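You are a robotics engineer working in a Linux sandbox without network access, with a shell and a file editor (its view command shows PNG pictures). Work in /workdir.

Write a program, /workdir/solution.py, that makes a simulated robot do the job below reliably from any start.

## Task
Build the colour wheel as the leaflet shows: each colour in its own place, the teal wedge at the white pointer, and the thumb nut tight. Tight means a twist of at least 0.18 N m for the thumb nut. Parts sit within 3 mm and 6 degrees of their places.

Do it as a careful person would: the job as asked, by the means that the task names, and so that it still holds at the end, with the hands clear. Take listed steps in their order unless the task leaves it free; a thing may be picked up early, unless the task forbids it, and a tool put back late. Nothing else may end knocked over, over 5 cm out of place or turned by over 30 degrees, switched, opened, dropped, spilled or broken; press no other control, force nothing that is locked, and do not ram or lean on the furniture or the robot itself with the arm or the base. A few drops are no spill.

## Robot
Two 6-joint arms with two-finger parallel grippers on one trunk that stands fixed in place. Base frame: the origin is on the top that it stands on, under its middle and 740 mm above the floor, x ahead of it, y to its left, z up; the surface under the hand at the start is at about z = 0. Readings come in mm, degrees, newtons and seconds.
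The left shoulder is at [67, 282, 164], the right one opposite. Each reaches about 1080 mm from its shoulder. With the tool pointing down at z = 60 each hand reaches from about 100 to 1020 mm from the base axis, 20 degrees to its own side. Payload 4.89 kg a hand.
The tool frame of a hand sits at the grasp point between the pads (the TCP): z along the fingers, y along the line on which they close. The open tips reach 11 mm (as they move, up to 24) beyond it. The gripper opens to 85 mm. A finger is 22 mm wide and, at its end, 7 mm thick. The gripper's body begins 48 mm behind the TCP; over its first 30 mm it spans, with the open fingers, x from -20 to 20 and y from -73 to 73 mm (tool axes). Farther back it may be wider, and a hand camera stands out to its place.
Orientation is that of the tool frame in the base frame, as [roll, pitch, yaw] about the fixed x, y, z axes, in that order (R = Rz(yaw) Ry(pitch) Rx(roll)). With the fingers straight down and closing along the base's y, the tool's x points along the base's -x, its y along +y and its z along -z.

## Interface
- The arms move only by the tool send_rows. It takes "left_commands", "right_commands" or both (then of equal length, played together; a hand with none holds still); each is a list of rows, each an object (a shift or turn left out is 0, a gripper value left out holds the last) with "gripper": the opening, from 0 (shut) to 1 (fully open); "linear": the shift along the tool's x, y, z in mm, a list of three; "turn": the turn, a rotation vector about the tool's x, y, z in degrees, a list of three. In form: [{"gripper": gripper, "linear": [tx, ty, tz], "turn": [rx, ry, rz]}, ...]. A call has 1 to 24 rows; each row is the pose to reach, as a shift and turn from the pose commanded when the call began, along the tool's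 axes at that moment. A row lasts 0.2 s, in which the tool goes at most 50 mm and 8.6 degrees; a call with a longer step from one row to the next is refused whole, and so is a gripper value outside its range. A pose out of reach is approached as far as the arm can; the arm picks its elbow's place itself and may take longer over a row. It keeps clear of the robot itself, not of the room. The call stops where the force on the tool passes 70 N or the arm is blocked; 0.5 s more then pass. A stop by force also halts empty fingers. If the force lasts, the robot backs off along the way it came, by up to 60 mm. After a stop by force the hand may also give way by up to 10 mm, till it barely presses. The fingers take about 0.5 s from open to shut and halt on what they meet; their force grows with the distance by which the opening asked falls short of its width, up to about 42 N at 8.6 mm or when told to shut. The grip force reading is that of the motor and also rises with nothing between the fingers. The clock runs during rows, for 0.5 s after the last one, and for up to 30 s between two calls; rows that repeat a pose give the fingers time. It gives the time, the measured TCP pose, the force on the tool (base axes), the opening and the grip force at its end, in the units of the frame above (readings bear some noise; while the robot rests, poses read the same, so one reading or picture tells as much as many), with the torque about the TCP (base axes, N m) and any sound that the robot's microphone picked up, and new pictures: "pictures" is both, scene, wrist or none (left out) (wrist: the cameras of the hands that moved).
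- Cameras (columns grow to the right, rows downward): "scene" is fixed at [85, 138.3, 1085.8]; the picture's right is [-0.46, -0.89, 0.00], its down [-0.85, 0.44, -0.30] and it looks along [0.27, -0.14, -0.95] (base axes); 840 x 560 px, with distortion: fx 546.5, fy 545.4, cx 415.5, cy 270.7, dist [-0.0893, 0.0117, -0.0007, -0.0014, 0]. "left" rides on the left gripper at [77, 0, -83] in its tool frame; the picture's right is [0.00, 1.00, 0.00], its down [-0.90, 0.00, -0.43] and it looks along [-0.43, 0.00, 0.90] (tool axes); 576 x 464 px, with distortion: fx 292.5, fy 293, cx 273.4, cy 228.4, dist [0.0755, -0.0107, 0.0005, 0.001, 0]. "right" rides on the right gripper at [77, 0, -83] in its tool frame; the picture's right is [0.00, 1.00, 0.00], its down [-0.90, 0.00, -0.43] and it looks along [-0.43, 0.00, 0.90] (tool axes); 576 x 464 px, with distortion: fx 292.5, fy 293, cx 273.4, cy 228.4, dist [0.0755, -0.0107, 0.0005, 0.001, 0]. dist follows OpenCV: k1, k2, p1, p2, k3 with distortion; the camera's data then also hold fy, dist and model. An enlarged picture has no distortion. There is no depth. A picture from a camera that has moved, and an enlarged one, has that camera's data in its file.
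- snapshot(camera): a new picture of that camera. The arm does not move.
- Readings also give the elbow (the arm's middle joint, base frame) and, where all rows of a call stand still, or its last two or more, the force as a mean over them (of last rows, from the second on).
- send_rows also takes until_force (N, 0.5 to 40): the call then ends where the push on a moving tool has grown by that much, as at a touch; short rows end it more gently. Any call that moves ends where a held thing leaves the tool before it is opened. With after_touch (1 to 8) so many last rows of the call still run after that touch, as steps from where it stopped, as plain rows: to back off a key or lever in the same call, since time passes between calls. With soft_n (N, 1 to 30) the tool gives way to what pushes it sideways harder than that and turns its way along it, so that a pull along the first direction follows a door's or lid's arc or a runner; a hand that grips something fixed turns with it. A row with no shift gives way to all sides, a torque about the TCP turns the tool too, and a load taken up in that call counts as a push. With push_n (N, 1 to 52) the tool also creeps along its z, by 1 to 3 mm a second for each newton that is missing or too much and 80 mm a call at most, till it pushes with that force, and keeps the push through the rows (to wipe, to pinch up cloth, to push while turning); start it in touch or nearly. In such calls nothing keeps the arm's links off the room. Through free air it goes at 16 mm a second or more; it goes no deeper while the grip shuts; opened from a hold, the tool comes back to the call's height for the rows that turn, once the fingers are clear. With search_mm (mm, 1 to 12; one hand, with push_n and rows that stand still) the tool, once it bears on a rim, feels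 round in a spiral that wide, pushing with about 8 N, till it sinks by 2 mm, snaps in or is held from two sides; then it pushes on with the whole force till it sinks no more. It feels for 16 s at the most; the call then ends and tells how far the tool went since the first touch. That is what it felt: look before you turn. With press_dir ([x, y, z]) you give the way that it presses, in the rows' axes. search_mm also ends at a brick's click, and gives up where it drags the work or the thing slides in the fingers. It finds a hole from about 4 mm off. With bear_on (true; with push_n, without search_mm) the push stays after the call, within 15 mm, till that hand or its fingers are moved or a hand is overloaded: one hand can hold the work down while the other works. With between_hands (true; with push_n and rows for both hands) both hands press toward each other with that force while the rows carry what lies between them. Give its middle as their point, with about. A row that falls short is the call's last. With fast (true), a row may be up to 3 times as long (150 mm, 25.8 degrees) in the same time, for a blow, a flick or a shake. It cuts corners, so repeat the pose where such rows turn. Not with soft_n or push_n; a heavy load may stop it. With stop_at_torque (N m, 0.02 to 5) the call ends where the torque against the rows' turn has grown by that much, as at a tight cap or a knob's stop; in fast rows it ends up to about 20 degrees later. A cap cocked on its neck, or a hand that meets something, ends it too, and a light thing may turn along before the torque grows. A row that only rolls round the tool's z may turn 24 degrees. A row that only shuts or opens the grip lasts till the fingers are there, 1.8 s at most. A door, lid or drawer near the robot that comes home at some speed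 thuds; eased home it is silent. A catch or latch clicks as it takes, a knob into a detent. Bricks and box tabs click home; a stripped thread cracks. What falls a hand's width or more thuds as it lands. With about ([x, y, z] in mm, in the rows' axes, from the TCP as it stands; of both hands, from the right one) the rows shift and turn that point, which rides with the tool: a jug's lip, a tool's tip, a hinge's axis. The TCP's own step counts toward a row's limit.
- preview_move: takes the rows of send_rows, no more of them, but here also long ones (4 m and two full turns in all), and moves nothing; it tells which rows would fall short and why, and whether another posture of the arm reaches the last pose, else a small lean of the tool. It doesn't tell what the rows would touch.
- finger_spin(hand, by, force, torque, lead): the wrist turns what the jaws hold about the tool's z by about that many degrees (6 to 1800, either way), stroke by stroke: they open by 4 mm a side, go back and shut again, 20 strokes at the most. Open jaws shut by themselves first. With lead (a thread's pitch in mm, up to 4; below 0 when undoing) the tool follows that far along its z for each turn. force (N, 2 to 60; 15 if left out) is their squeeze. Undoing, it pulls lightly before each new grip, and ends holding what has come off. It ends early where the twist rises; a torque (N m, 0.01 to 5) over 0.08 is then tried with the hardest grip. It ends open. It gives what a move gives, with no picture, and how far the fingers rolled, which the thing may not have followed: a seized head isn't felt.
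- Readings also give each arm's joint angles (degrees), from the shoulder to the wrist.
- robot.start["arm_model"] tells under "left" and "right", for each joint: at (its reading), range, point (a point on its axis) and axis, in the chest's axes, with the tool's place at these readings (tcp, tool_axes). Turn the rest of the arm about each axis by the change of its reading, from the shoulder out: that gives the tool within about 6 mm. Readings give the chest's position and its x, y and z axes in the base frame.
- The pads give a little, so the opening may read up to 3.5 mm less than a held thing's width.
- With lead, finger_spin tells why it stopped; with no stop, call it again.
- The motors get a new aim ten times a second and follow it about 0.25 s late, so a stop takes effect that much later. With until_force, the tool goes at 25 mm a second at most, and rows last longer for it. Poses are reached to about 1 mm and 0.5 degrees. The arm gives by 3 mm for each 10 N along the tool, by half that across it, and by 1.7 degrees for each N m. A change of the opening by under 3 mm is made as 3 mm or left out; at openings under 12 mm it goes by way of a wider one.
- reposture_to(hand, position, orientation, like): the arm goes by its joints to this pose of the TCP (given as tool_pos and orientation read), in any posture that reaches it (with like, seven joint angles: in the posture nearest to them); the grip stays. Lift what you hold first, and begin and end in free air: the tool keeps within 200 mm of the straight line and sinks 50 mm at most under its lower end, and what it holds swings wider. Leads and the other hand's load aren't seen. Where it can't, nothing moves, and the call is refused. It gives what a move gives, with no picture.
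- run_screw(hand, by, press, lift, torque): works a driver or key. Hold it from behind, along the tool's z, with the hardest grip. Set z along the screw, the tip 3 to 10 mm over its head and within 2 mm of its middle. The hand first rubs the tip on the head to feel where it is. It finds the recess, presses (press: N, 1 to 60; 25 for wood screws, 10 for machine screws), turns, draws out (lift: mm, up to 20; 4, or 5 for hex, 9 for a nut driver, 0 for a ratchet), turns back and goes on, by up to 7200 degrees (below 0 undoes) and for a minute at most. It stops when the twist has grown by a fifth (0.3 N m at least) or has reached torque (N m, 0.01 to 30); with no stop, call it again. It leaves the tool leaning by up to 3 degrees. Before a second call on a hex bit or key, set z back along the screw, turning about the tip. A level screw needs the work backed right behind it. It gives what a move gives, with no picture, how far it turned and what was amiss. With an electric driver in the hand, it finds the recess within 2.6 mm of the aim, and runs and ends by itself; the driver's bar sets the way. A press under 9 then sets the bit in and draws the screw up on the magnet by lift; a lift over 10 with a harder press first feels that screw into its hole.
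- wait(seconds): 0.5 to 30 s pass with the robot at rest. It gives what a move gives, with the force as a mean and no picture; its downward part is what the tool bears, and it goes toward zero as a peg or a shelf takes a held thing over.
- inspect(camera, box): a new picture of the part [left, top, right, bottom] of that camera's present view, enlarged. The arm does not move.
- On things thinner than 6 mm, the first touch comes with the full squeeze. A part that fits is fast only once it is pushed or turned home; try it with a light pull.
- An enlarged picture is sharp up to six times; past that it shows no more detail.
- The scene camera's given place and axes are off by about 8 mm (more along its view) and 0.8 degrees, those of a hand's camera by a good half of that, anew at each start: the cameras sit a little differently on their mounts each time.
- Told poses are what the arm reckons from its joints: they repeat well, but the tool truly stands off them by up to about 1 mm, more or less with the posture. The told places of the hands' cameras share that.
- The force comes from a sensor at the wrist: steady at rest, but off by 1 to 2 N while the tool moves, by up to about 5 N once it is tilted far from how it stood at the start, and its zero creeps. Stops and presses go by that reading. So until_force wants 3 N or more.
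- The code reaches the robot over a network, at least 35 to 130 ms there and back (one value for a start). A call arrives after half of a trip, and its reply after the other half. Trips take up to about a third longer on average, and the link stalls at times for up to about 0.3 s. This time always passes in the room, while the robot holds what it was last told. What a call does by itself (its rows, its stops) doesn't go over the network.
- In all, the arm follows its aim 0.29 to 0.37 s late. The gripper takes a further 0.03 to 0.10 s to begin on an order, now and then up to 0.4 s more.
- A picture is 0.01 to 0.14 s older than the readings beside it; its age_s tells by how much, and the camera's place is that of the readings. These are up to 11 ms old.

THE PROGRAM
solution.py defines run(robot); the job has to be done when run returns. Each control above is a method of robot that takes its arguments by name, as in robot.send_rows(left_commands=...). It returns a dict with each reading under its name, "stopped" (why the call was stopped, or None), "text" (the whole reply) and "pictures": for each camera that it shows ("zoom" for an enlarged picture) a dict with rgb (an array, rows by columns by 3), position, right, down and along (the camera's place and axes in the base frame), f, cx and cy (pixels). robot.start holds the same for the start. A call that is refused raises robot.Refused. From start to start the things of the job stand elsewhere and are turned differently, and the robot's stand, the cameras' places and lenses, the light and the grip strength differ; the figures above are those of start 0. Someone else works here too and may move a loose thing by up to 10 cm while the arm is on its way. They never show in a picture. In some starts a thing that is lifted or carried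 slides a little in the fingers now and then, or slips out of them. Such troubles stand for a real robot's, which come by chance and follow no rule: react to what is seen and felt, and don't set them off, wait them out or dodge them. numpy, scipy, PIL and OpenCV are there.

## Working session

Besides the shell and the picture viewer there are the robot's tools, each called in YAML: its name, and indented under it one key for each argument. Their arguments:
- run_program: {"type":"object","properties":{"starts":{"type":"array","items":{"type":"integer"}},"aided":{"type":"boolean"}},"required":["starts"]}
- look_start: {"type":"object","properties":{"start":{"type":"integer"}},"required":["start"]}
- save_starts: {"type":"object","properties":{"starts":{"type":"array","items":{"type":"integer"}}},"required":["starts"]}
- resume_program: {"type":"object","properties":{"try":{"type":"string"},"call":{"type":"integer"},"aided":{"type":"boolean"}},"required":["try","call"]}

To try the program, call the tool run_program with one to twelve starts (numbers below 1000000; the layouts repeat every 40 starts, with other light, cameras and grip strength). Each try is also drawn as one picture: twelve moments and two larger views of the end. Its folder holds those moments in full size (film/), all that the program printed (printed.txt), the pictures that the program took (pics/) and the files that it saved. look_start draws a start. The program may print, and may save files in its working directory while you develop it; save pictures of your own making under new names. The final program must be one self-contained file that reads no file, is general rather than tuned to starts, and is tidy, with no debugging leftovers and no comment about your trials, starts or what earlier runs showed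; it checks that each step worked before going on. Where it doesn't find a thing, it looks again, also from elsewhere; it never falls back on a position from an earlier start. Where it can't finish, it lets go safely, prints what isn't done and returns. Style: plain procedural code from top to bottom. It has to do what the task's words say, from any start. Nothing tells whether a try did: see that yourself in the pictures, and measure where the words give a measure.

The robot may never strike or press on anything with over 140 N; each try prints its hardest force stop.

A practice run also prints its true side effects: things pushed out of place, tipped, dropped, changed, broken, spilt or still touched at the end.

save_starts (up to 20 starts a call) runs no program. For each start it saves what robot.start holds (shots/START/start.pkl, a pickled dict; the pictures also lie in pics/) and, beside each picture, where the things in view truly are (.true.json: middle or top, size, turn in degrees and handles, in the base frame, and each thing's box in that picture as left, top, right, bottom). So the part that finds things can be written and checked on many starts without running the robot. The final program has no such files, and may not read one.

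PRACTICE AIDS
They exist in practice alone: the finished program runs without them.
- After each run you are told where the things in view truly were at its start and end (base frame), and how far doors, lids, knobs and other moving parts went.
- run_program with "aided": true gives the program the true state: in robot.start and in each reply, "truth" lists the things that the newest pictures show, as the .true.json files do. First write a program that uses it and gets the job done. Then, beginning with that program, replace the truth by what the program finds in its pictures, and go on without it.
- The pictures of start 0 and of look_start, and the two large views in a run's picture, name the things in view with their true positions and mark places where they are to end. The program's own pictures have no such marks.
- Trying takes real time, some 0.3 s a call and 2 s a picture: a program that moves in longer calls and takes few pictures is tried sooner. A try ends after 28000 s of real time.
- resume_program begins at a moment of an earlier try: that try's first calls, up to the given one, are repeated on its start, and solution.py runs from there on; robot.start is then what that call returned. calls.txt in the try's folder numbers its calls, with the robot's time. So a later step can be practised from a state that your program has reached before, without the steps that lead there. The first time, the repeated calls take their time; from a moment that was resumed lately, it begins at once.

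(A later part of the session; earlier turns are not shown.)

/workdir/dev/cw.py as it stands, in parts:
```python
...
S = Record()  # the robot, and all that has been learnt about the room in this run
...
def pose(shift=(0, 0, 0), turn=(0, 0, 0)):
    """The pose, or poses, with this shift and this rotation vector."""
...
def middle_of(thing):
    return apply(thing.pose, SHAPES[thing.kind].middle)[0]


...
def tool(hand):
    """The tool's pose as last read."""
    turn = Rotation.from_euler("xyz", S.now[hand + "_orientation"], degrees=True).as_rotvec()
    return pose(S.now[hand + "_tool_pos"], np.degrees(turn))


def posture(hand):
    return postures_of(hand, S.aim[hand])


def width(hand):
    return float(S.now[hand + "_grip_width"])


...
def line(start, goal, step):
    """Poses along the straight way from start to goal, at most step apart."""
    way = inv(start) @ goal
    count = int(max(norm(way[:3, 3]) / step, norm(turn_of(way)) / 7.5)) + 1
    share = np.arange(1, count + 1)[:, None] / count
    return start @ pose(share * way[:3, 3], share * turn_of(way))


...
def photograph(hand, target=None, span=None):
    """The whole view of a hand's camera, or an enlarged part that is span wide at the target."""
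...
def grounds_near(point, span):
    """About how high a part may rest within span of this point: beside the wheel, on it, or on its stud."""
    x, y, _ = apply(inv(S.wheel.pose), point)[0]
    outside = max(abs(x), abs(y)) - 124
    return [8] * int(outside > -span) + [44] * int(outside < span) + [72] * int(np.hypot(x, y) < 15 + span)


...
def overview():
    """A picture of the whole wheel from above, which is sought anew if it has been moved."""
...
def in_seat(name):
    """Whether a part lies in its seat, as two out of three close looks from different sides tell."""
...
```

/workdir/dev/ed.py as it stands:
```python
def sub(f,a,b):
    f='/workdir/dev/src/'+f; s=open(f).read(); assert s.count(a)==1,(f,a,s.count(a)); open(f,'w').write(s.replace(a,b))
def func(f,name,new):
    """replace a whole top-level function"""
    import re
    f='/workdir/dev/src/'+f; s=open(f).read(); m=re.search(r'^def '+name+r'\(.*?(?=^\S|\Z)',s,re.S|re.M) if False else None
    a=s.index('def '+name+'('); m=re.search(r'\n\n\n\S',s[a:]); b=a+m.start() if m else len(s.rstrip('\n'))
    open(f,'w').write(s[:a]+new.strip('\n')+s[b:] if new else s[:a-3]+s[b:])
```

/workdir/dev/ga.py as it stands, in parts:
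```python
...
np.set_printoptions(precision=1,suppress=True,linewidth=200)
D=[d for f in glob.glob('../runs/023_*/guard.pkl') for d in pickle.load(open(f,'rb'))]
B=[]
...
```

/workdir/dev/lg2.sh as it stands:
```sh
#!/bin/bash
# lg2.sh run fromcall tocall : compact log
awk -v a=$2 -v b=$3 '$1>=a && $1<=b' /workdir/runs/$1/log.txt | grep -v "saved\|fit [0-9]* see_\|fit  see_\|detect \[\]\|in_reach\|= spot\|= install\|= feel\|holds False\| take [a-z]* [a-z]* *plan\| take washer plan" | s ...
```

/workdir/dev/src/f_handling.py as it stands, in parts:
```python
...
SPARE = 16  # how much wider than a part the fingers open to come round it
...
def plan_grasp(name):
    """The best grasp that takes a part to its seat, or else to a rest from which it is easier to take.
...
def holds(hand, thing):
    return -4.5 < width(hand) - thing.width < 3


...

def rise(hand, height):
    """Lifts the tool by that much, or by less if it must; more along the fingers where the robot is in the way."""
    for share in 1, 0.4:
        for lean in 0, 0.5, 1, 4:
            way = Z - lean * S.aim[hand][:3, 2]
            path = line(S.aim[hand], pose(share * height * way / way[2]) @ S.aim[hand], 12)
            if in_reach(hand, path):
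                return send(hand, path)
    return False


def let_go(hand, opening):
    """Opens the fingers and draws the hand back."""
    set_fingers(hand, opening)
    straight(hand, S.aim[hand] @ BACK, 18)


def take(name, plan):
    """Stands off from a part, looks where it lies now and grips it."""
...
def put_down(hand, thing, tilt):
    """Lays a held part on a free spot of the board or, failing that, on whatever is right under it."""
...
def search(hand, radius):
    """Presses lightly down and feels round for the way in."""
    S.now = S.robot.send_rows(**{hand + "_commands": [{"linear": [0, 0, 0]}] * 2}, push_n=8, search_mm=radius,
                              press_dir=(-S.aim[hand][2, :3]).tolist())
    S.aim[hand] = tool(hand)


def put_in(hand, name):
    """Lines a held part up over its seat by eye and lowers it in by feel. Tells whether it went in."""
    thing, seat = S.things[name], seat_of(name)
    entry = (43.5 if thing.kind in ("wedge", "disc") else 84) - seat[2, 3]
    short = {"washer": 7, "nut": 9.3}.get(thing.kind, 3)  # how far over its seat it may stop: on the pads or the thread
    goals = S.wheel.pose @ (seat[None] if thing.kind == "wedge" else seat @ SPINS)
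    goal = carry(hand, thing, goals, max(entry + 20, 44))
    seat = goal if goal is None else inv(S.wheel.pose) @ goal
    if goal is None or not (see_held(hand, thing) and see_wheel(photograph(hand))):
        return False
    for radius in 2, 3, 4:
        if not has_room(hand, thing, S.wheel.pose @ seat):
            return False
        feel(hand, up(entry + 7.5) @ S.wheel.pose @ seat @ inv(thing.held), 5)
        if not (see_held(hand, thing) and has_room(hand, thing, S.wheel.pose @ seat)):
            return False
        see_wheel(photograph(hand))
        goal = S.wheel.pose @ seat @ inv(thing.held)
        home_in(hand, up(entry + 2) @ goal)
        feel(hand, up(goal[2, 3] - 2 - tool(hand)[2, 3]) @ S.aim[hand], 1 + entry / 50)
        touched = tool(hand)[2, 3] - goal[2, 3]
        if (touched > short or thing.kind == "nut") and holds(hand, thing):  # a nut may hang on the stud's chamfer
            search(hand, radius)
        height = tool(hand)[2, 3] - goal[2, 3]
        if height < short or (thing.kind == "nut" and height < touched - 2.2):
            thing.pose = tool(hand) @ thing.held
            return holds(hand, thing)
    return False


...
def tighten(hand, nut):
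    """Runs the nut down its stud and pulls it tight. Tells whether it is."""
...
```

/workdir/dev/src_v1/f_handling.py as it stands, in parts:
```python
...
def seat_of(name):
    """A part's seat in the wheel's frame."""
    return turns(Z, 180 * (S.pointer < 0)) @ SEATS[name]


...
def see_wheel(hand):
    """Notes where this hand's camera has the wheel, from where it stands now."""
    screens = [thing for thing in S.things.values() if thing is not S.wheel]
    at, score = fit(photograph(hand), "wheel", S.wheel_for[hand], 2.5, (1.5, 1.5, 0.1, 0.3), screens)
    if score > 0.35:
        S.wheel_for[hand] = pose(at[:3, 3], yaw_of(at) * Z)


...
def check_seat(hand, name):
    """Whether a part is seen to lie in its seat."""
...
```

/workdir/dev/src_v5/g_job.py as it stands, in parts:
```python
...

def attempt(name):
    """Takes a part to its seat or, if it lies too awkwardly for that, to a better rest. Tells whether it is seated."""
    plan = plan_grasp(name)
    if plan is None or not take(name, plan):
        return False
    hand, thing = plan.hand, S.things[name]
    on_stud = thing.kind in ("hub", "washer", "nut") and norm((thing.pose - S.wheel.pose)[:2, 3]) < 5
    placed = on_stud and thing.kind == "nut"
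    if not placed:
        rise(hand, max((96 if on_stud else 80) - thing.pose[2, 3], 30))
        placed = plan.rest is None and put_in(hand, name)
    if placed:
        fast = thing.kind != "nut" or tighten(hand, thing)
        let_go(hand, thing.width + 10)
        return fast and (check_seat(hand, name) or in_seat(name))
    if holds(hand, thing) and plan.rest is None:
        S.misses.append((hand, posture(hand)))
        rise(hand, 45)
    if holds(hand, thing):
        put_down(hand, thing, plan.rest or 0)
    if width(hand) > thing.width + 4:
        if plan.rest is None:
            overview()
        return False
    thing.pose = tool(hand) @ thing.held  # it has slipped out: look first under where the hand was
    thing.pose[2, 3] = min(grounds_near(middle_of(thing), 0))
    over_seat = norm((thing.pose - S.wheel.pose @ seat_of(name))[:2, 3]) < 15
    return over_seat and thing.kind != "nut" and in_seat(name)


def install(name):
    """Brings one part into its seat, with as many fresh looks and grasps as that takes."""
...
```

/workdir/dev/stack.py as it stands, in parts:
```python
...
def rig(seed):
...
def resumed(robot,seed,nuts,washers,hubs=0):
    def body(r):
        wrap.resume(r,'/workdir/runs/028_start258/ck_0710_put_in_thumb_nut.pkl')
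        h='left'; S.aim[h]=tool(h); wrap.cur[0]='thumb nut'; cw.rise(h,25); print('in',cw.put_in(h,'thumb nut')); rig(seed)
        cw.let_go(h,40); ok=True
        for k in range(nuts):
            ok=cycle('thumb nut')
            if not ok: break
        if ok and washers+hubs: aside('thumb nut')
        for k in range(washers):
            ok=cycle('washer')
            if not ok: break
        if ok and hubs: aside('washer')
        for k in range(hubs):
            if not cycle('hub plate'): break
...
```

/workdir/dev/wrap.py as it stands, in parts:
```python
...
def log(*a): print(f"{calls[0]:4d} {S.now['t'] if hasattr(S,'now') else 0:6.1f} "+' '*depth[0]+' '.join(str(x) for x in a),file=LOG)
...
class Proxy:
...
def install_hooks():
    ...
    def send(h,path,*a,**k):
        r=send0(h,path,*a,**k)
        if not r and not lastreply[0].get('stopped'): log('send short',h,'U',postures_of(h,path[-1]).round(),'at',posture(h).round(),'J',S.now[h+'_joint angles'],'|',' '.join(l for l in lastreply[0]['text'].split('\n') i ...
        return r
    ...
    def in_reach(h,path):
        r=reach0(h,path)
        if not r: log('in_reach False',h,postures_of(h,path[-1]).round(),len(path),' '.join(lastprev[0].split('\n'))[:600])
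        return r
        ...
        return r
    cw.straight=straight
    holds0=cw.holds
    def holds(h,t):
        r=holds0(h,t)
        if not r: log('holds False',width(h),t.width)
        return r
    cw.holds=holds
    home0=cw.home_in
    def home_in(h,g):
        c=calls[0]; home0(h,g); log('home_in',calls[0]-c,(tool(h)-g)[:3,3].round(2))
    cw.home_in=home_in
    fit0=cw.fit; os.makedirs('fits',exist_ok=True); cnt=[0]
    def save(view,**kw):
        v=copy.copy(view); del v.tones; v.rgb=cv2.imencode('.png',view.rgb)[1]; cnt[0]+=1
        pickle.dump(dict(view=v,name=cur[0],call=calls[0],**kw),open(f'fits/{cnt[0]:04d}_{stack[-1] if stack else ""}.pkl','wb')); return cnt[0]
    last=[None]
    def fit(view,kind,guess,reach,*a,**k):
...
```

resume_program:
  try: "028_start258"
  call: 723

```text
start 258: the program ran to its end; ended at 1301 s after 239 calls; force stops 0; side effects: none; picture: runs/031_start258/film.png
truly, at the start (base frame, mm): teal wedge middle [183.0, -72.0, 22.0], turned -147.0 degrees; navy wedge middle [285.0, 436.0, 28.0], turned -177.0 degrees; plum wedge middle [358.0, -44.0, 28.0], turned -110.0 degrees; pink wedge middle [362.0, 430.0, 28.0], turned 90.0 degrees; red wedge middle [258.0, 50.0, 28.0], turned -80.0 degrees; coral wedge middle [458.0, 430.0, 28.0], turned -90.0 degrees; mustard wedge middle [358.0, 49.0, 28.0], turned -65.0 degrees; cream wedge middle [158.0, 571.0, 16.0], turned 36.0 degrees; brown wedge middle [462.0, 50.0, 28.0], turned 90.0 degrees; sage wedge middle [358.0, 525.0, 28.0], turned -80.0 degrees; white sample disc middle [322.0, 662.0, 23.0], turned 82.0 degrees; grey sample disc middle [263.0, 646.0, 23.0], turned 1.0 degrees; black sample disc middle [445.0, 620.0, 23.0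], turned -90.0 degrees; gold sample disc middle [460.0, 525.0, 23.0], turned -90.0 degrees; hub plate middle [465.0, -60.0, 21.0], turned -90.0 degrees; steel washer middle [330.0, -145.0, 22.0], turned -90.0 degrees
truly, at the end (base frame, mm): teal wedge middle [498.0, 470.0, 52.0], turned -91.0 degrees; navy wedge middle [485.0, 433.0, 52.0], turned -127.0 degrees; plum wedge middle [453.0, 412.0, 52.0], turned -163.0 degrees; pink wedge middle [414.0, 411.0, 52.0], turned 161.0 degrees; red wedge middle [383.0, 436.0, 52.0], turned 125.0 degrees; coral wedge middle [372.0, 473.0, 52.0], turned 89.0 degrees; mustard wedge middle [384.0, 510.0, 52.0], turned 53.0 degrees; cream wedge middle [416.0, 531.0, 52.0], turned 17.0 degrees; brown wedge middle [455.0, 532.0, 52.0], turned -18.0 degrees; sage wedge middle [486.0, 508.0, 52.0], turned -55.0 degrees; white sample disc middle [532.0, 566.0, 47.0], turned 24.0 degrees; grey sample disc middle [528.0, 374.0, 47.0], turned -95.0 degrees; black sample disc middle [337.0, 378.0, 47.0], turned -170.0 degrees; gold sample disc middle [340.0, 569.0, 47.0], turned -116.0 degrees; hub plate middle [435.0, 471.0, 59.0], turned -55.0 degrees; steel washer middle [434.0, 471.0, 70.0], turned -55.0 degrees
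in True
was 0 240;
```

```bash
cd /workdir/dev; W=200 ./lg2.sh 031_start258 0 110 | head -70
```

```text
 2 1000.0 put_in left thumb nut
 14 1011.0 home_in 1 [ 0.09 -0.06 0.02]
 15 1011.0 ! send_rows touch row 6 F [-1.4, 0.1, 0.2] P [355.2, 241.9, 117.7] w 29.9
 17 1014.0 ! send_rows None | the left tool went since the first touch: [-0.7, -0.7, -0.6] F [-5.7, 2.4, 7.6] P [353.8, 241.2, 114.5] w 29.9
 17 1031.6 = put_in True 
 19 1034.9 spot thumb nut [353.7 238.8 91.6] 210 170 0.15
 23 1037.4 = detect [nut[355.1 239.7 94. ]t0 s0.86 c[-31. 11. 29.]] 
 23 1037.4 = detect [nut[356.9 216. 65.5]t110 s0.36 c[-13. 7. 28.], nut[323.6 287.7 76.2]t110 s0.38 c[-13. 9. 40.]] cpu2.0
 23 1037.4 = detect [nut[356.8 235.1 96. ]t40 s0.77 c[-21. 8. 29.]] 
 23 1037.4 = plan_grasp plan(left cost 3 rest None w30 lean 0 U[ -9. 319. 119. 0. 90. 88.]) cpu1.1
 27 1045.3 fit 9 take nut s0.79 d [0.45 0.14 0.08] r [-0. -0. 0.8]
 32 1052.6 = take True 
 34 1054.3 put_down left nut[355.5 239.9 94.1]t0 s0.86 c[-31. 11. 29.] 0
 37 1057.9 send short left U [ 31. 357. 100. 0. 90. 91.] at [ 32. 350. 108. 1. 89. 91.] J [-31.7, -8.5, 0.0, 135.1, 126.1, 89.3, -91.4] | 
 37 1057.9 = travel False 
 39 1057.9 ! send_rows stopped in row 2 (left hand): the held thing left the tool; the commanded pose is now the measured one | F [-1.1, -0.5, 0.7] P [387.5, 542.9, 92.3] w 0.0
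 40 1060.2 = travel False 
 40 1060.2 = carry None 
 40 1060.2 = put_down None 
 40 1060.2 install washer
 40 1060.2 spot washer [355.5 239.8 70. ] 210 170 0.15
 44 1064.1 spot washer [355.5 239.8 70. ] 360 380 0.25
 48 1067.8 spot washer [355.5 239.8 70. ] 360 380 0.25
 52 1073.5 spot washer [405.8 240.5 20. ] 360 380 0.25
 56 1077.2 spot washer [316.2 140.1 20. ] 360 380 0.25
 60 1081.1 spot washer [315.4 340.1 20. ] 360 380 0.25
 64 1085.5 spot washer [225.8 239.7 20. ] 360 380 0.25
 68 1089.4 spot washer [406.7 40.5 20. ] 360 380 0.25
 72 1094.0 spot washer [404.9 440.5 20. ] 360 380 0.25
 76 1099.7 spot washer [226.7 39.7 20. ] 360 380 0.25
 80 1105.3 spot washer [224.9 439.7 20. ] 360 380 0.25
 84 1110.5 spot washer [116.2 139.2 20. ] 360 380 0.25
 88 1115.3 spot washer [115.4 339.2 20. ] 360 380 0.25
 89 1117.1 spot washer [317.1 -49.9 20. ] 360 380 0.25
 93 1120.7 spot washer [314.5 530.1 20. ] 360 380 0.25
 98 1128.8 spot washer [117.1 -50.8 20. ] 360 380 0.25
 103 1137.2 spot washer [114.5 529.2 20. ] 360 380 0.25
 108 1146.4 spot washer [ 407.5 -139.5 20. ] 360 380 0.25
```

View /workdir/runs/031_start258/film.png

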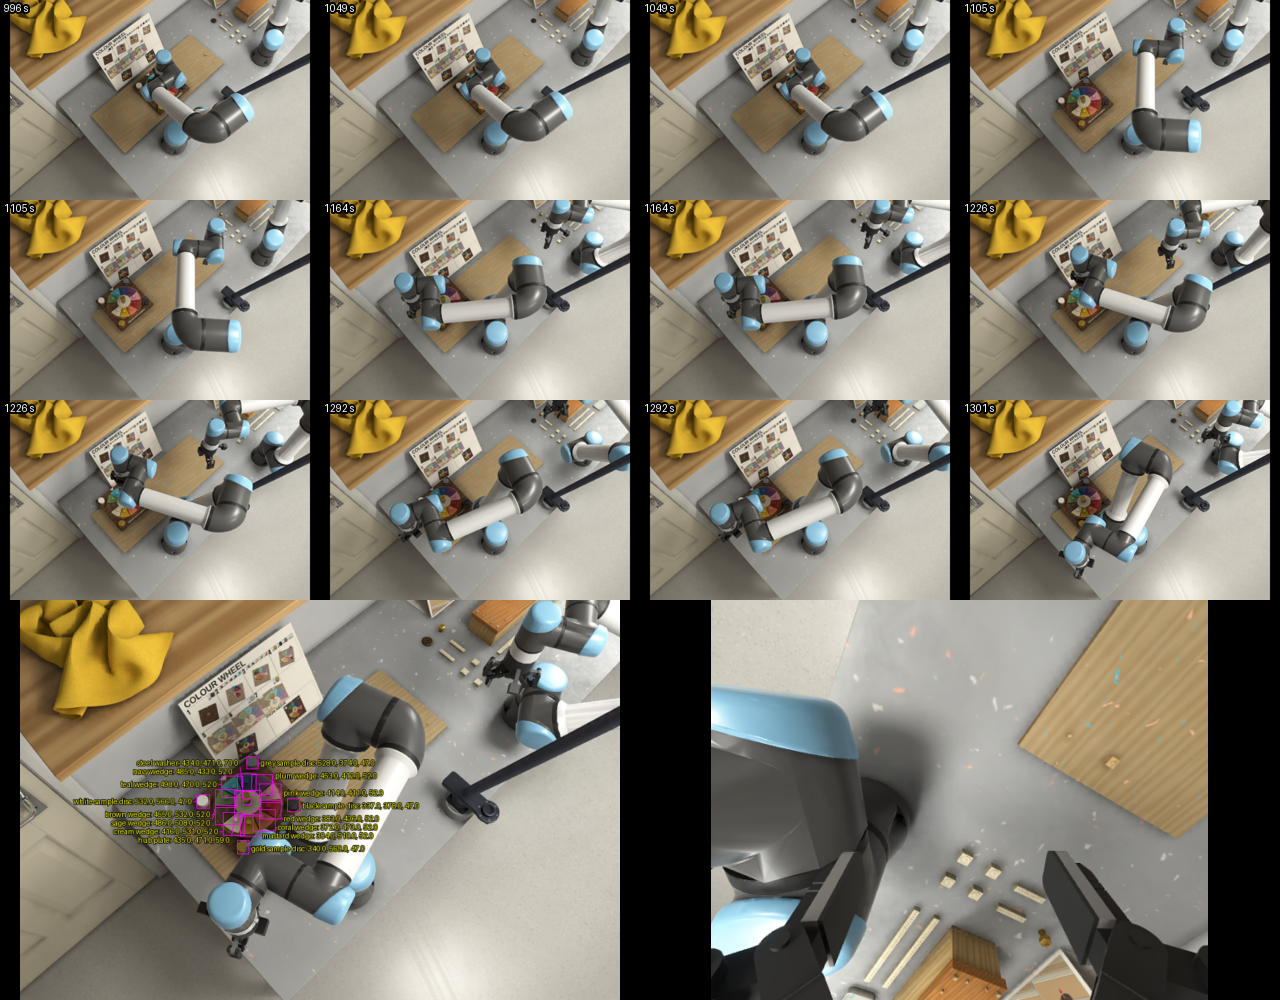

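```bash
cd /workdir/dev; export OMP_NUM_THREADS=1 OPENBLAS_NUM_THREADS=1; grep -c "= rise False" ../runs/02[48]_*/log.txt | tr '\n' ' ' | sed 's#../runs/##g; s#/log.txt##g'; python3 - <<'E'
from ed import *
func('f_handling.py','rise','''
def rise(hand, height):
    """Lifts the tool by that much or by less, aslant where the robot is in the way. Tells whether it came up freely."""
    for share in 1, 0.4:
        for lean in 0, 0.5, 1, 4:
            way = Z - lean * S.aim[hand][:3, 2]
            path = line(S.aim[hand], pose(share * height * way / way[2]) @ S.aim[hand], 12)
            if in_reach(hand, path):
                return send(hand, path, until_force=7)
    return True
''')
func('f_handling.py','search','''
def press(hand, **options):
    """Presses lightly where the tool stands."""
    S.now = S.robot.send_rows(**{hand + "_commands": [{"linear": [0, 0, 0]}] * 4}, **options)
    S.aim[hand] = tool(hand)
''')
sub('f_handling.py','''        touched = tool(hand)[2, 3] - goal[2, 3]
        if (touched > short or thing.kind == "nut") and holds(hand, thing):  # a nut may hang on the stud's chamfer
            search(hand, radius)
''','''        touched = tool(hand)[2, 3] - goal[2, 3]
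        if thing.kind == "nut" and holds(hand, thing):  # it may hang on the stud's chamfer
            press(hand, push_n=6)
        if tool(hand)[2, 3] - goal[2, 3] > short and holds(hand, thing):
            press(hand, push_n=8, search_mm=radius, press_dir=(-S.aim[hand][2, :3]).tolist())
''')
func('g_job.py','attempt','''
def attempt(name):
    """Takes a part to its seat or, if it lies too awkwardly for that, to a better rest. Tells whether it is seated."""
    plan = plan_grasp(name)
    if plan is None or not take(name, plan):
        return False
    hand, thing = plan.hand, S.things[name]
    on_stud = thing.kind in ("hub", "washer", "nut") and norm((thing.pose - S.wheel.pose)[:2, 3]) < 5
    started = on_stud and thing.kind == "nut"
    free = started or rise(hand, max((96 if on_stud else 80) - thing.pose[2, 3], 30))
    if started or (free and plan.rest is None and put_in(hand, name)):
        fast = thing.kind != "nut" or tighten(hand, thing)
        let_go(hand, thing.width + 10)
        return fast and (check_seat(hand, name) or in_seat(name))
    if free and holds(hand, thing) and plan.rest is None:
        S.misses.append((hand, posture(hand)))
        free = rise(hand, 45)
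    if free and holds(hand, thing):
        put_down(hand, thing, plan.rest or 0)
    elif holds(hand, thing):  # it is caught on something
        thing.pose = tool(hand) @ thing.held
        let_go(hand, thing.width + SPARE)
    if width(hand) > thing.width + 4:
        if plan.rest is None:
            overview()
        return False
    thing.pose = tool(hand) @ thing.held  # it has slipped out: look first under where the hand was
    thing.pose[2, 3] = min(grounds_near(middle_of(thing), 0))
    over_seat = norm((thing.pose - S.wheel.pose @ seat_of(name))[:2, 3]) < 15
    return over_seat and thing.kind != "nut" and in_seat(name)
''')
s=open('stack.py').read()
a=s.index("        h='left'; S.aim"); b=s.index("        for k in range(washers)")
s=s[:a]+"""        h='left'; S.aim[h]=tool(h); wrap.cur[0]='thumb nut'; cw.rise(h,25); cw.see_wheel(photograph(h)); cw.put_down(h,S.things['thumb nut'],0); rig(seed); ok=True
"""+s[b:]
open('stack.py','w').write(s)
s=open('wrap.py').read()
s=s.replace("    home0=cw.home_in\n","""    press0=cw.press
    def press(h,**k):
        z=tool(h)[2,3]; press0(h,**k); log('press',k.get('search_mm'),'dz',round(tool(h)[2,3]-z,1),'base',(tool(h)@S.things[cur[0]].held-S.wheel.pose)[:3,3].round(1))
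    cw.press=press
    home0=cw.home_in
""")
open('wrap.py','w').write(s)
E
python3 build.py; python3 -c "import stack"
```

```text
024_start120:0 024_start121:0 024_start122:0 024_start124:0 024_start127:0 024_start129:0 024_start131:0 024_start133:0 024_start135:1 024_start140:0 024_start147:0 024_start159:2 028_start243:0 028_start245:0 028_start246:0 028_start248:0 028_start250:0 028_start252:1 028_start254:0 028_start256:0 028_start257:0 028_start258:0 028_start259:1 028_start261:0 
```

resume_program:
  try: "028_start258"
  call: 723

```text
start 258: the program ran to its end; ended at 1318 s after 234 calls; force stops 0; side effects: none; picture: runs/032_start258/film.png
truly, at the start (base frame, mm): teal wedge middle [183.0, -72.0, 22.0], turned -147.0 degrees; navy wedge middle [285.0, 436.0, 28.0], turned -177.0 degrees; plum wedge middle [358.0, -44.0, 28.0], turned -110.0 degrees; pink wedge middle [362.0, 430.0, 28.0], turned 90.0 degrees; red wedge middle [258.0, 50.0, 28.0], turned -80.0 degrees; coral wedge middle [458.0, 430.0, 28.0], turned -90.0 degrees; mustard wedge middle [358.0, 49.0, 28.0], turned -65.0 degrees; cream wedge middle [158.0, 571.0, 16.0], turned 36.0 degrees; brown wedge middle [462.0, 50.0, 28.0], turned 90.0 degrees; sage wedge middle [358.0, 525.0, 28.0], turned -80.0 degrees; white sample disc middle [322.0, 662.0, 23.0], turned 82.0 degrees; grey sample disc middle [263.0, 646.0, 23.0], turned 1.0 degrees; black sample disc middle [445.0, 620.0, 23.0], turned -90.0 degrees; gold sample disc middle [460.0, 525.0, 23.0], turned -90.0 degrees; hub plate middle [465.0, -60.0, 21.0], turned -90.0 degrees; steel washer middle [330.0, -145.0, 22.0], turned -90.0 degrees
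truly, at the end (base frame, mm): teal wedge middle [420.0, 239.0, 52.0], turned -91.0 degrees; navy wedge middle [407.0, 201.0, 52.0], turned -126.0 degrees; plum wedge middle [376.0, 179.0, 52.0], turned -162.0 degrees; pink wedge middle [337.0, 178.0, 52.0], turned 163.0 degrees; red wedge middle [306.0, 202.0, 52.0], turned 126.0 degrees; coral wedge middle [294.0, 239.0, 52.0], turned 90.0 degrees; mustard wedge middle [305.0, 276.0, 52.0], turned 54.0 degrees; cream wedge middle [337.0, 298.0, 52.0], turned 18.0 degrees; brown wedge middle [376.0, 299.0, 52.0], turned -18.0 degrees; sage wedge middle [408.0, 276.0, 52.0], turned -55.0 degrees; white sample disc middle [452.0, 335.0, 47.0], turned 25.0 degrees; grey sample disc middle [452.0, 143.0, 47.0], turned -93.0 degrees; black sample disc middle [260.0, 143.0, 47.0], turned -169.0 degrees; gold sample disc middle [260.0, 335.0, 47.0], turned -112.0 degrees; hub plate middle [356.0, 238.0, 59.0], turned -62.0 degrees; steel washer middle [356.0, 238.0, 70.0], turned -94.0 degrees
was 0 303;
```

```bash
cd /workdir/dev; ls; wc -l src/*; W=200 ./lg2.sh 032_start258 0 234 | tail -120
```

```text
__pycache__
a.png
an1.py
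build.py
col0.py
col1.py
col2.py
cs.py
cw.py
cw_old.py
dd.py
dd2.py
dd2_0.pkl
dd2_1.pkl
dd3.py
det.pkl
drops.py
ed.py
fv.py
ga.py
gb.py
gc.py
gd.py
gd2.py
gd3.py
guard.py
guardB.pkl
kin0.py
leaf.py
lg.sh
lg2.sh
lib0.py
log.txt
m0.png
m1.png
m2.png
m3.png
meas.py
meas2.py
mo.py
mont.py
mv.py
n1.py
n2.py
nutexp.py
par0.pkl
par1.pkl
par2.pkl
pl.py
pl2.py
pl3.py
plan1.py
sol_dev.py
src
src_v1
src_v2
src_v3
src_v4
src_v5
stack.py
t1.py
t10.py
t11.py
t12.py
t13.py
t14.py
t2.py
t3.py
t4.pkl
t4.py
t5.py
t6.py
t7.py
t8.py
t9.py
tb.pkl
tb0.py
tb1.py
tb2.py
tb3.py
tb4.py
tb5.py
tb6.py
tb7.py
tr.py
tumble.py
tv.py
wrap.py
  190 src/a_kit.py
  262 src/b_arm.py
   82 src/c_pictures.py
  326 src/d_fit.py
  198 src/e_search.py
  293 src/f_handling.py
  108 src/g_job.py
 1459 total
 43 1054.2 = take False 
 43 1054.2 spot washer [357.3 239.9 69.1] 210 170 0.15
 47 1058.8 = detect [washer[355.9 243.7 62.2]t0 s0.38 c[-20. -11. -16.]] 
 47 1058.8 = detect [washer[355.7 240.2 68.7]t0 s0.70 c[-20. -11. -16.]] 
 47 1058.8 = plan_grasp plan(left cost 555 rest None w24 lean 12 U[ 1. 293. 93. 3. 78. -73.]) cpu1.4
 51 1063.5 fit 11 take washer s0.72 d [ 0.04 -0.29 0.18] r [ 0. -0. 0.]
 58 1074.5 = take False 
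 58 1074.5 spot washer [355.8 240. 68.8] 210 170 0.15
 62 1077.4 = detect [washer[358.9 240.9 62.6]t6 s0.64 c[-21. -10. -16.]] 
 62 1077.4 = detect [washer[356.2 239.4 68.7]t0 s0.71 c[-21. -10. -17.]] 
 62 1077.4 = plan_grasp plan(left cost 568 rest None w24 lean 12 U[ -12. 331. 93. 11. 95. -157.]) cpu1.2
 66 1083.9 fit 14 take washer s0.72 d [-1.53 -0.17 0.55] r [ 0. 0. -0.]
 73 1094.4 = take False 
 73 1094.4 spot washer [354.7 239.2 69.3] 210 170 0.15
 77 1097.6 = detect [washer[356.7 240.3 73.4]t0 s0.75 c[ 54. -17. -24.]] 
 77 1097.6 = plan_grasp plan(left cost 33 rest None w24 lean 12 U[ -2. 300. 98. -9. 82. -138.]) cpu2.4
 81 1103.4 fit 17 take washer s0.62 d [-0.52 -0.24 -0.75] r [-0. -0. 0.]
 88 1114.2 = take False 
 88 1114.2 spot washer [404.2 620.5 20. ] 360 380 0.25
 92 1118.6 spot washer [224.2 619.7 20. ] 360 380 0.25
 96 1122.6 spot washer [404.9 440.5 20. ] 360 380 0.25
 100 1126.9 spot washer [224.9 439.7 20. ] 360 380 0.25
 104 1132.5 spot washer [405.8 240.5 20. ] 360 380 0.25
 108 1137.1 = detect [washer[356.2 241.6 63.9]t0 s0.82 c[-21. -13. -19.]] 
 108 1137.1 = detect [washer[356. 241. 68.7]t0 s0.85 c[-21. -13. -19.]] 
 108 1137.1 spot washer [356. 241. 68.7] 210 170 0.25
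 112 1141.6 = detect [washer[356.7 241.5 68.8]t0 s0.70 c[-26. -11. -18.]] 
 112 1141.6 = plan_grasp plan(left cost 41 rest None w24 lean 12 U[ -3. 307. 93. 10. 83. 145.]) cpu1.8
 116 1150.2 fit 29 take washer s0.62 d [-1.4 -0.97 0.73] r [-0. 0. -0.]
 123 1161.0 = take False 
 123 1161.0 spot washer [355.3 240.5 69.5] 210 170 0.15
 127 1164.0 = detect [washer[355.9 239.6 71.3]t0 s0.77 c[ 48. -17. -22.]] 
 127 1164.0 = plan_grasp plan(left cost 34 rest None w24 lean 12 U[-13. 325. 96. -11. 95. 155.]) cpu2.2
 131 1170.1 fit 32 take washer s0.72 d [ 0.03 -0.32 -0.19] r [-0. -0. 0.]
 138 1180.9 = take False 
 138 1180.9 spot washer [356. 239.3 71.1] 210 170 0.15
 142 1184.0 = detect [washer[355.8 238.5 70. ]t0 s0.81 c[ 26. -15. -20.]] 
 142 1184.0 = plan_grasp plan(left cost 46 rest None w24 lean 25 U[-27. 344. 95. -7. 114. 106.]) cpu2.2
 146 1190.5 fit 35 take washer s0.76 d [-0.11 -0.03 -0.09] r [-0. -0. 0.]
 153 1200.8 = take False 
 153 1200.8 spot washer [355.7 238.5 69.9] 210 170 0.15
 157 1204.6 = detect [washer[356.1 237.6 69.3]t0 s0.75 c[-28. -11. -17.]] 
 157 1204.6 = plan_grasp plan(left cost 54 rest None w24 lean 12 U[-17. 338. 94. 6. 101. 62.]) cpu1.5
 161 1211.7 fit 38 take washer s0.68 d [ 0.84 -0.5 0.24] r [-0. 0. -0.]
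 168 1222.2 = take False 
 168 1222.2 spot washer [356.9 237.1 69.5] 210 170 0.15
 172 1225.4 = detect [washer[358. 238.7 73.4]t0 s0.77 c[ 48. -18. -24.]] 
 172 1225.4 = plan_grasp plan(left cost 42 rest None w24 lean 12 U[-17. 337. 98. -5. 101. -65.]) cpu2.0
 176 1234.2 fit 41 take washer s0.64 d [-2.32 -0.65 -0.94] r [-0. 0. 0.]
 183 1244.1 = take False 
 183 1244.1 spot washer [404.2 620.5 20. ] 360 380 0.25
 187 1248.9 spot washer [224.2 619.7 20. ] 360 380 0.25
 191 1252.8 spot washer [404.9 440.5 20. ] 360 380 0.25
 195 1256.6 spot washer [224.9 439.7 20. ] 360 380 0.25
 199 1262.1 spot washer [405.8 240.5 20. ] 360 380 0.25
 203 1266.9 = detect [washer[356.3 236.5 62.6]t0 s0.57 c[ 3. -12. -18.]] 
 203 1266.9 = detect [washer[356.9 238.4 70.1]t0 s0.67 c[ 3. -12. -18.]] 
 203 1266.9 spot washer [356.9 238.4 70.1] 210 170 0.25
 207 1271.3 = detect [washer[358.4 235. 62.5]t5 s0.57 c[-27. -9. -15.]] 
 207 1271.3 = detect [washer[357. 238. 69.]t0 s0.70 c[-27. -9. -15.]] 
 207 1271.3 = plan_grasp plan(left cost 71 rest None w24 lean 12 U[ -15. 337. 94. 9. 98. -136.]) cpu1.9
 211 1280.5 fit 53 take washer s0.78 d [-0.88 1.43 0.25] r [-0. 0. 0.]
 218 1291.4 = take False 
 218 1291.4 spot washer [356.1 239.5 69.3] 210 170 0.15
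 222 1294.4 = detect [washer[356.4 240.7 67.7]t0 s0.71 c[-14. -13. -17.]] 
 222 1294.4 = detect [washer[356.6 239.8 69.1]t0 s0.72 c[-14. -13. -17.]] 
 222 1294.4 = plan_grasp plan(left cost 91 rest None w24 lean 12 U[ -6. 317. 94. 12. 87. 165.]) cpu1.6
 227 1307.6 fit 56 take washer s0.61 d [ 0.15 -0.78 0.74] r [-0. 0.1 -0. ]
 234 1318.1 = take False 
 234 1318.1 spot washer [356.7 239. 69.8] 210 170 0.15
 234 1318.1 spot washer [356.7 239. 69.8] 360 380 0.25
 234 1318.1 spot washer [356.7 239. 69.8] 360 380 0.25
 234 1318.1 spot washer [405.8 240.5 20. ] 360 380 0.25
 234 1318.1 spot washer [316.2 140.1 20. ] 360 380 0.25
 234 1318.1 spot washer [315.4 340.1 20. ] 360 380 0.25
 234 1318.1 spot washer [225.8 239.7 20. ] 360 380 0.25
 234 1318.1 spot washer [406.7 40.5 20. ] 360 380 0.25
 234 1318.1 spot washer [404.9 440.5 20. ] 360 380 0.25
 234 1318.1 spot washer [226.7 39.7 20. ] 360 380 0.25
 234 1318.1 spot washer [224.9 439.7 20. ] 360 380 0.25
 234 1318.1 spot washer [116.2 139.2 20. ] 360 380 0.25
 234 1318.1 spot washer [115.4 339.2 20. ] 360 380 0.25
 234 1318.1 spot washer [317.1 -49.9 20. ] 360 380 0.25
 234 1318.1 spot washer [314.5 530.1 20. ] 360 380 0.25
 234 1318.1 spot washer [117.1 -50.8 20. ] 360 380 0.25
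 234 1318.1 spot washer [114.5 529.2 20. ] 360 380 0.25
 234 1318.1 spot washer [ 407.5 -139.5 20. ] 360 380 0.25
 234 1318.1 spot washer [404.2 620.5 20. ] 360 380 0.25
 234 1318.1 spot washer [ 227.5 -140.3 20. ] 360 380 0.25
 234 1318.1 spot washer [224.2 619.7 20. ] 360 380 0.25
 234 1318.1 spot washer [ 317.9 -229.9 20. ] 360 380 0.25
 234 1318.1 spot washer [313.8 710.1 20. ] 360 380 0.25
 234 1318.1 spot washer [ 117.9 -230.8 20. ] 360 380 0.25
 234 1318.1 spot washer [113.8 709.2 20. ] 360 380 0.25
 234 1318.1 spot washer [356.7 239. 69.8] 360 380 0.10
 234 1318.1 spot washer [356.7 239. 69.8] 360 380 0.10
 234 1318.1 spot washer [405.8 240.5 20. ] 360 380 0.10
 234 1318.1 spot washer [316.2 140.1 20. ] 360 380 0.10
 234 1318.1 spot washer [315.4 340.1 20. ] 360 380 0.10
 234 1318.1 spot washer [225.8 239.7 20. ] 360 380 0.10
 234 1318.1 spot washer [406.7 40.5 20. ] 360 380 0.10
 234 1318.1 spot washer [404.9 440.5 20. ] 360 380 0.10
 234 1318.1 spot washer [226.7 39.7 20. ] 360 380 0.10
 234 1318.1 spot washer [224.9 439.7 20. ] 360 380 0.10
 234 1318.1 spot washer [116.2 139.2 20. ] 360 380 0.10
 234 1318.1 spot washer [115.4 339.2 20. ] 360 380 0.10
 234 1318.1 spot washer [317.1 -49.9 20. ] 360 380 0.10
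 234 1318.1 spot washer [314.5 530.1 20. ] 360 380 0.10
 234 1318.1 spot washer [117.1 -50.8 20. ] 360 380 0.10
 234 1318.1 spot washer [114.5 529.2 20. ] 360 380 0.10
 234 1318.1 spot washer [ 407.5 -139.5 20. ] 360 380 0.10
 234 1318.1 spot washer [404.2 620.5 20. ] 360 380 0.10
 234 1318.1 spot washer [ 227.5 -140.3 20. ] 360 380 0.10
 234 1318.1 spot washer [224.2 619.7 20. ] 360 380 0.10
 234 1318.1 spot washer [ 317.9 -229.9 20. ] 360 380 0.10
 234 1318.1 spot washer [313.8 710.1 20. ] 360 380 0.10
 234 1318.1 spot washer [ 117.9 -230.8 20. ] 360 380 0.10
 234 1318.1 spot washer [113.8 709.2 20. ] 360 380 0.10
 234 1318.1 RESULT washer False
 234 1318.1 END cpu 48
```

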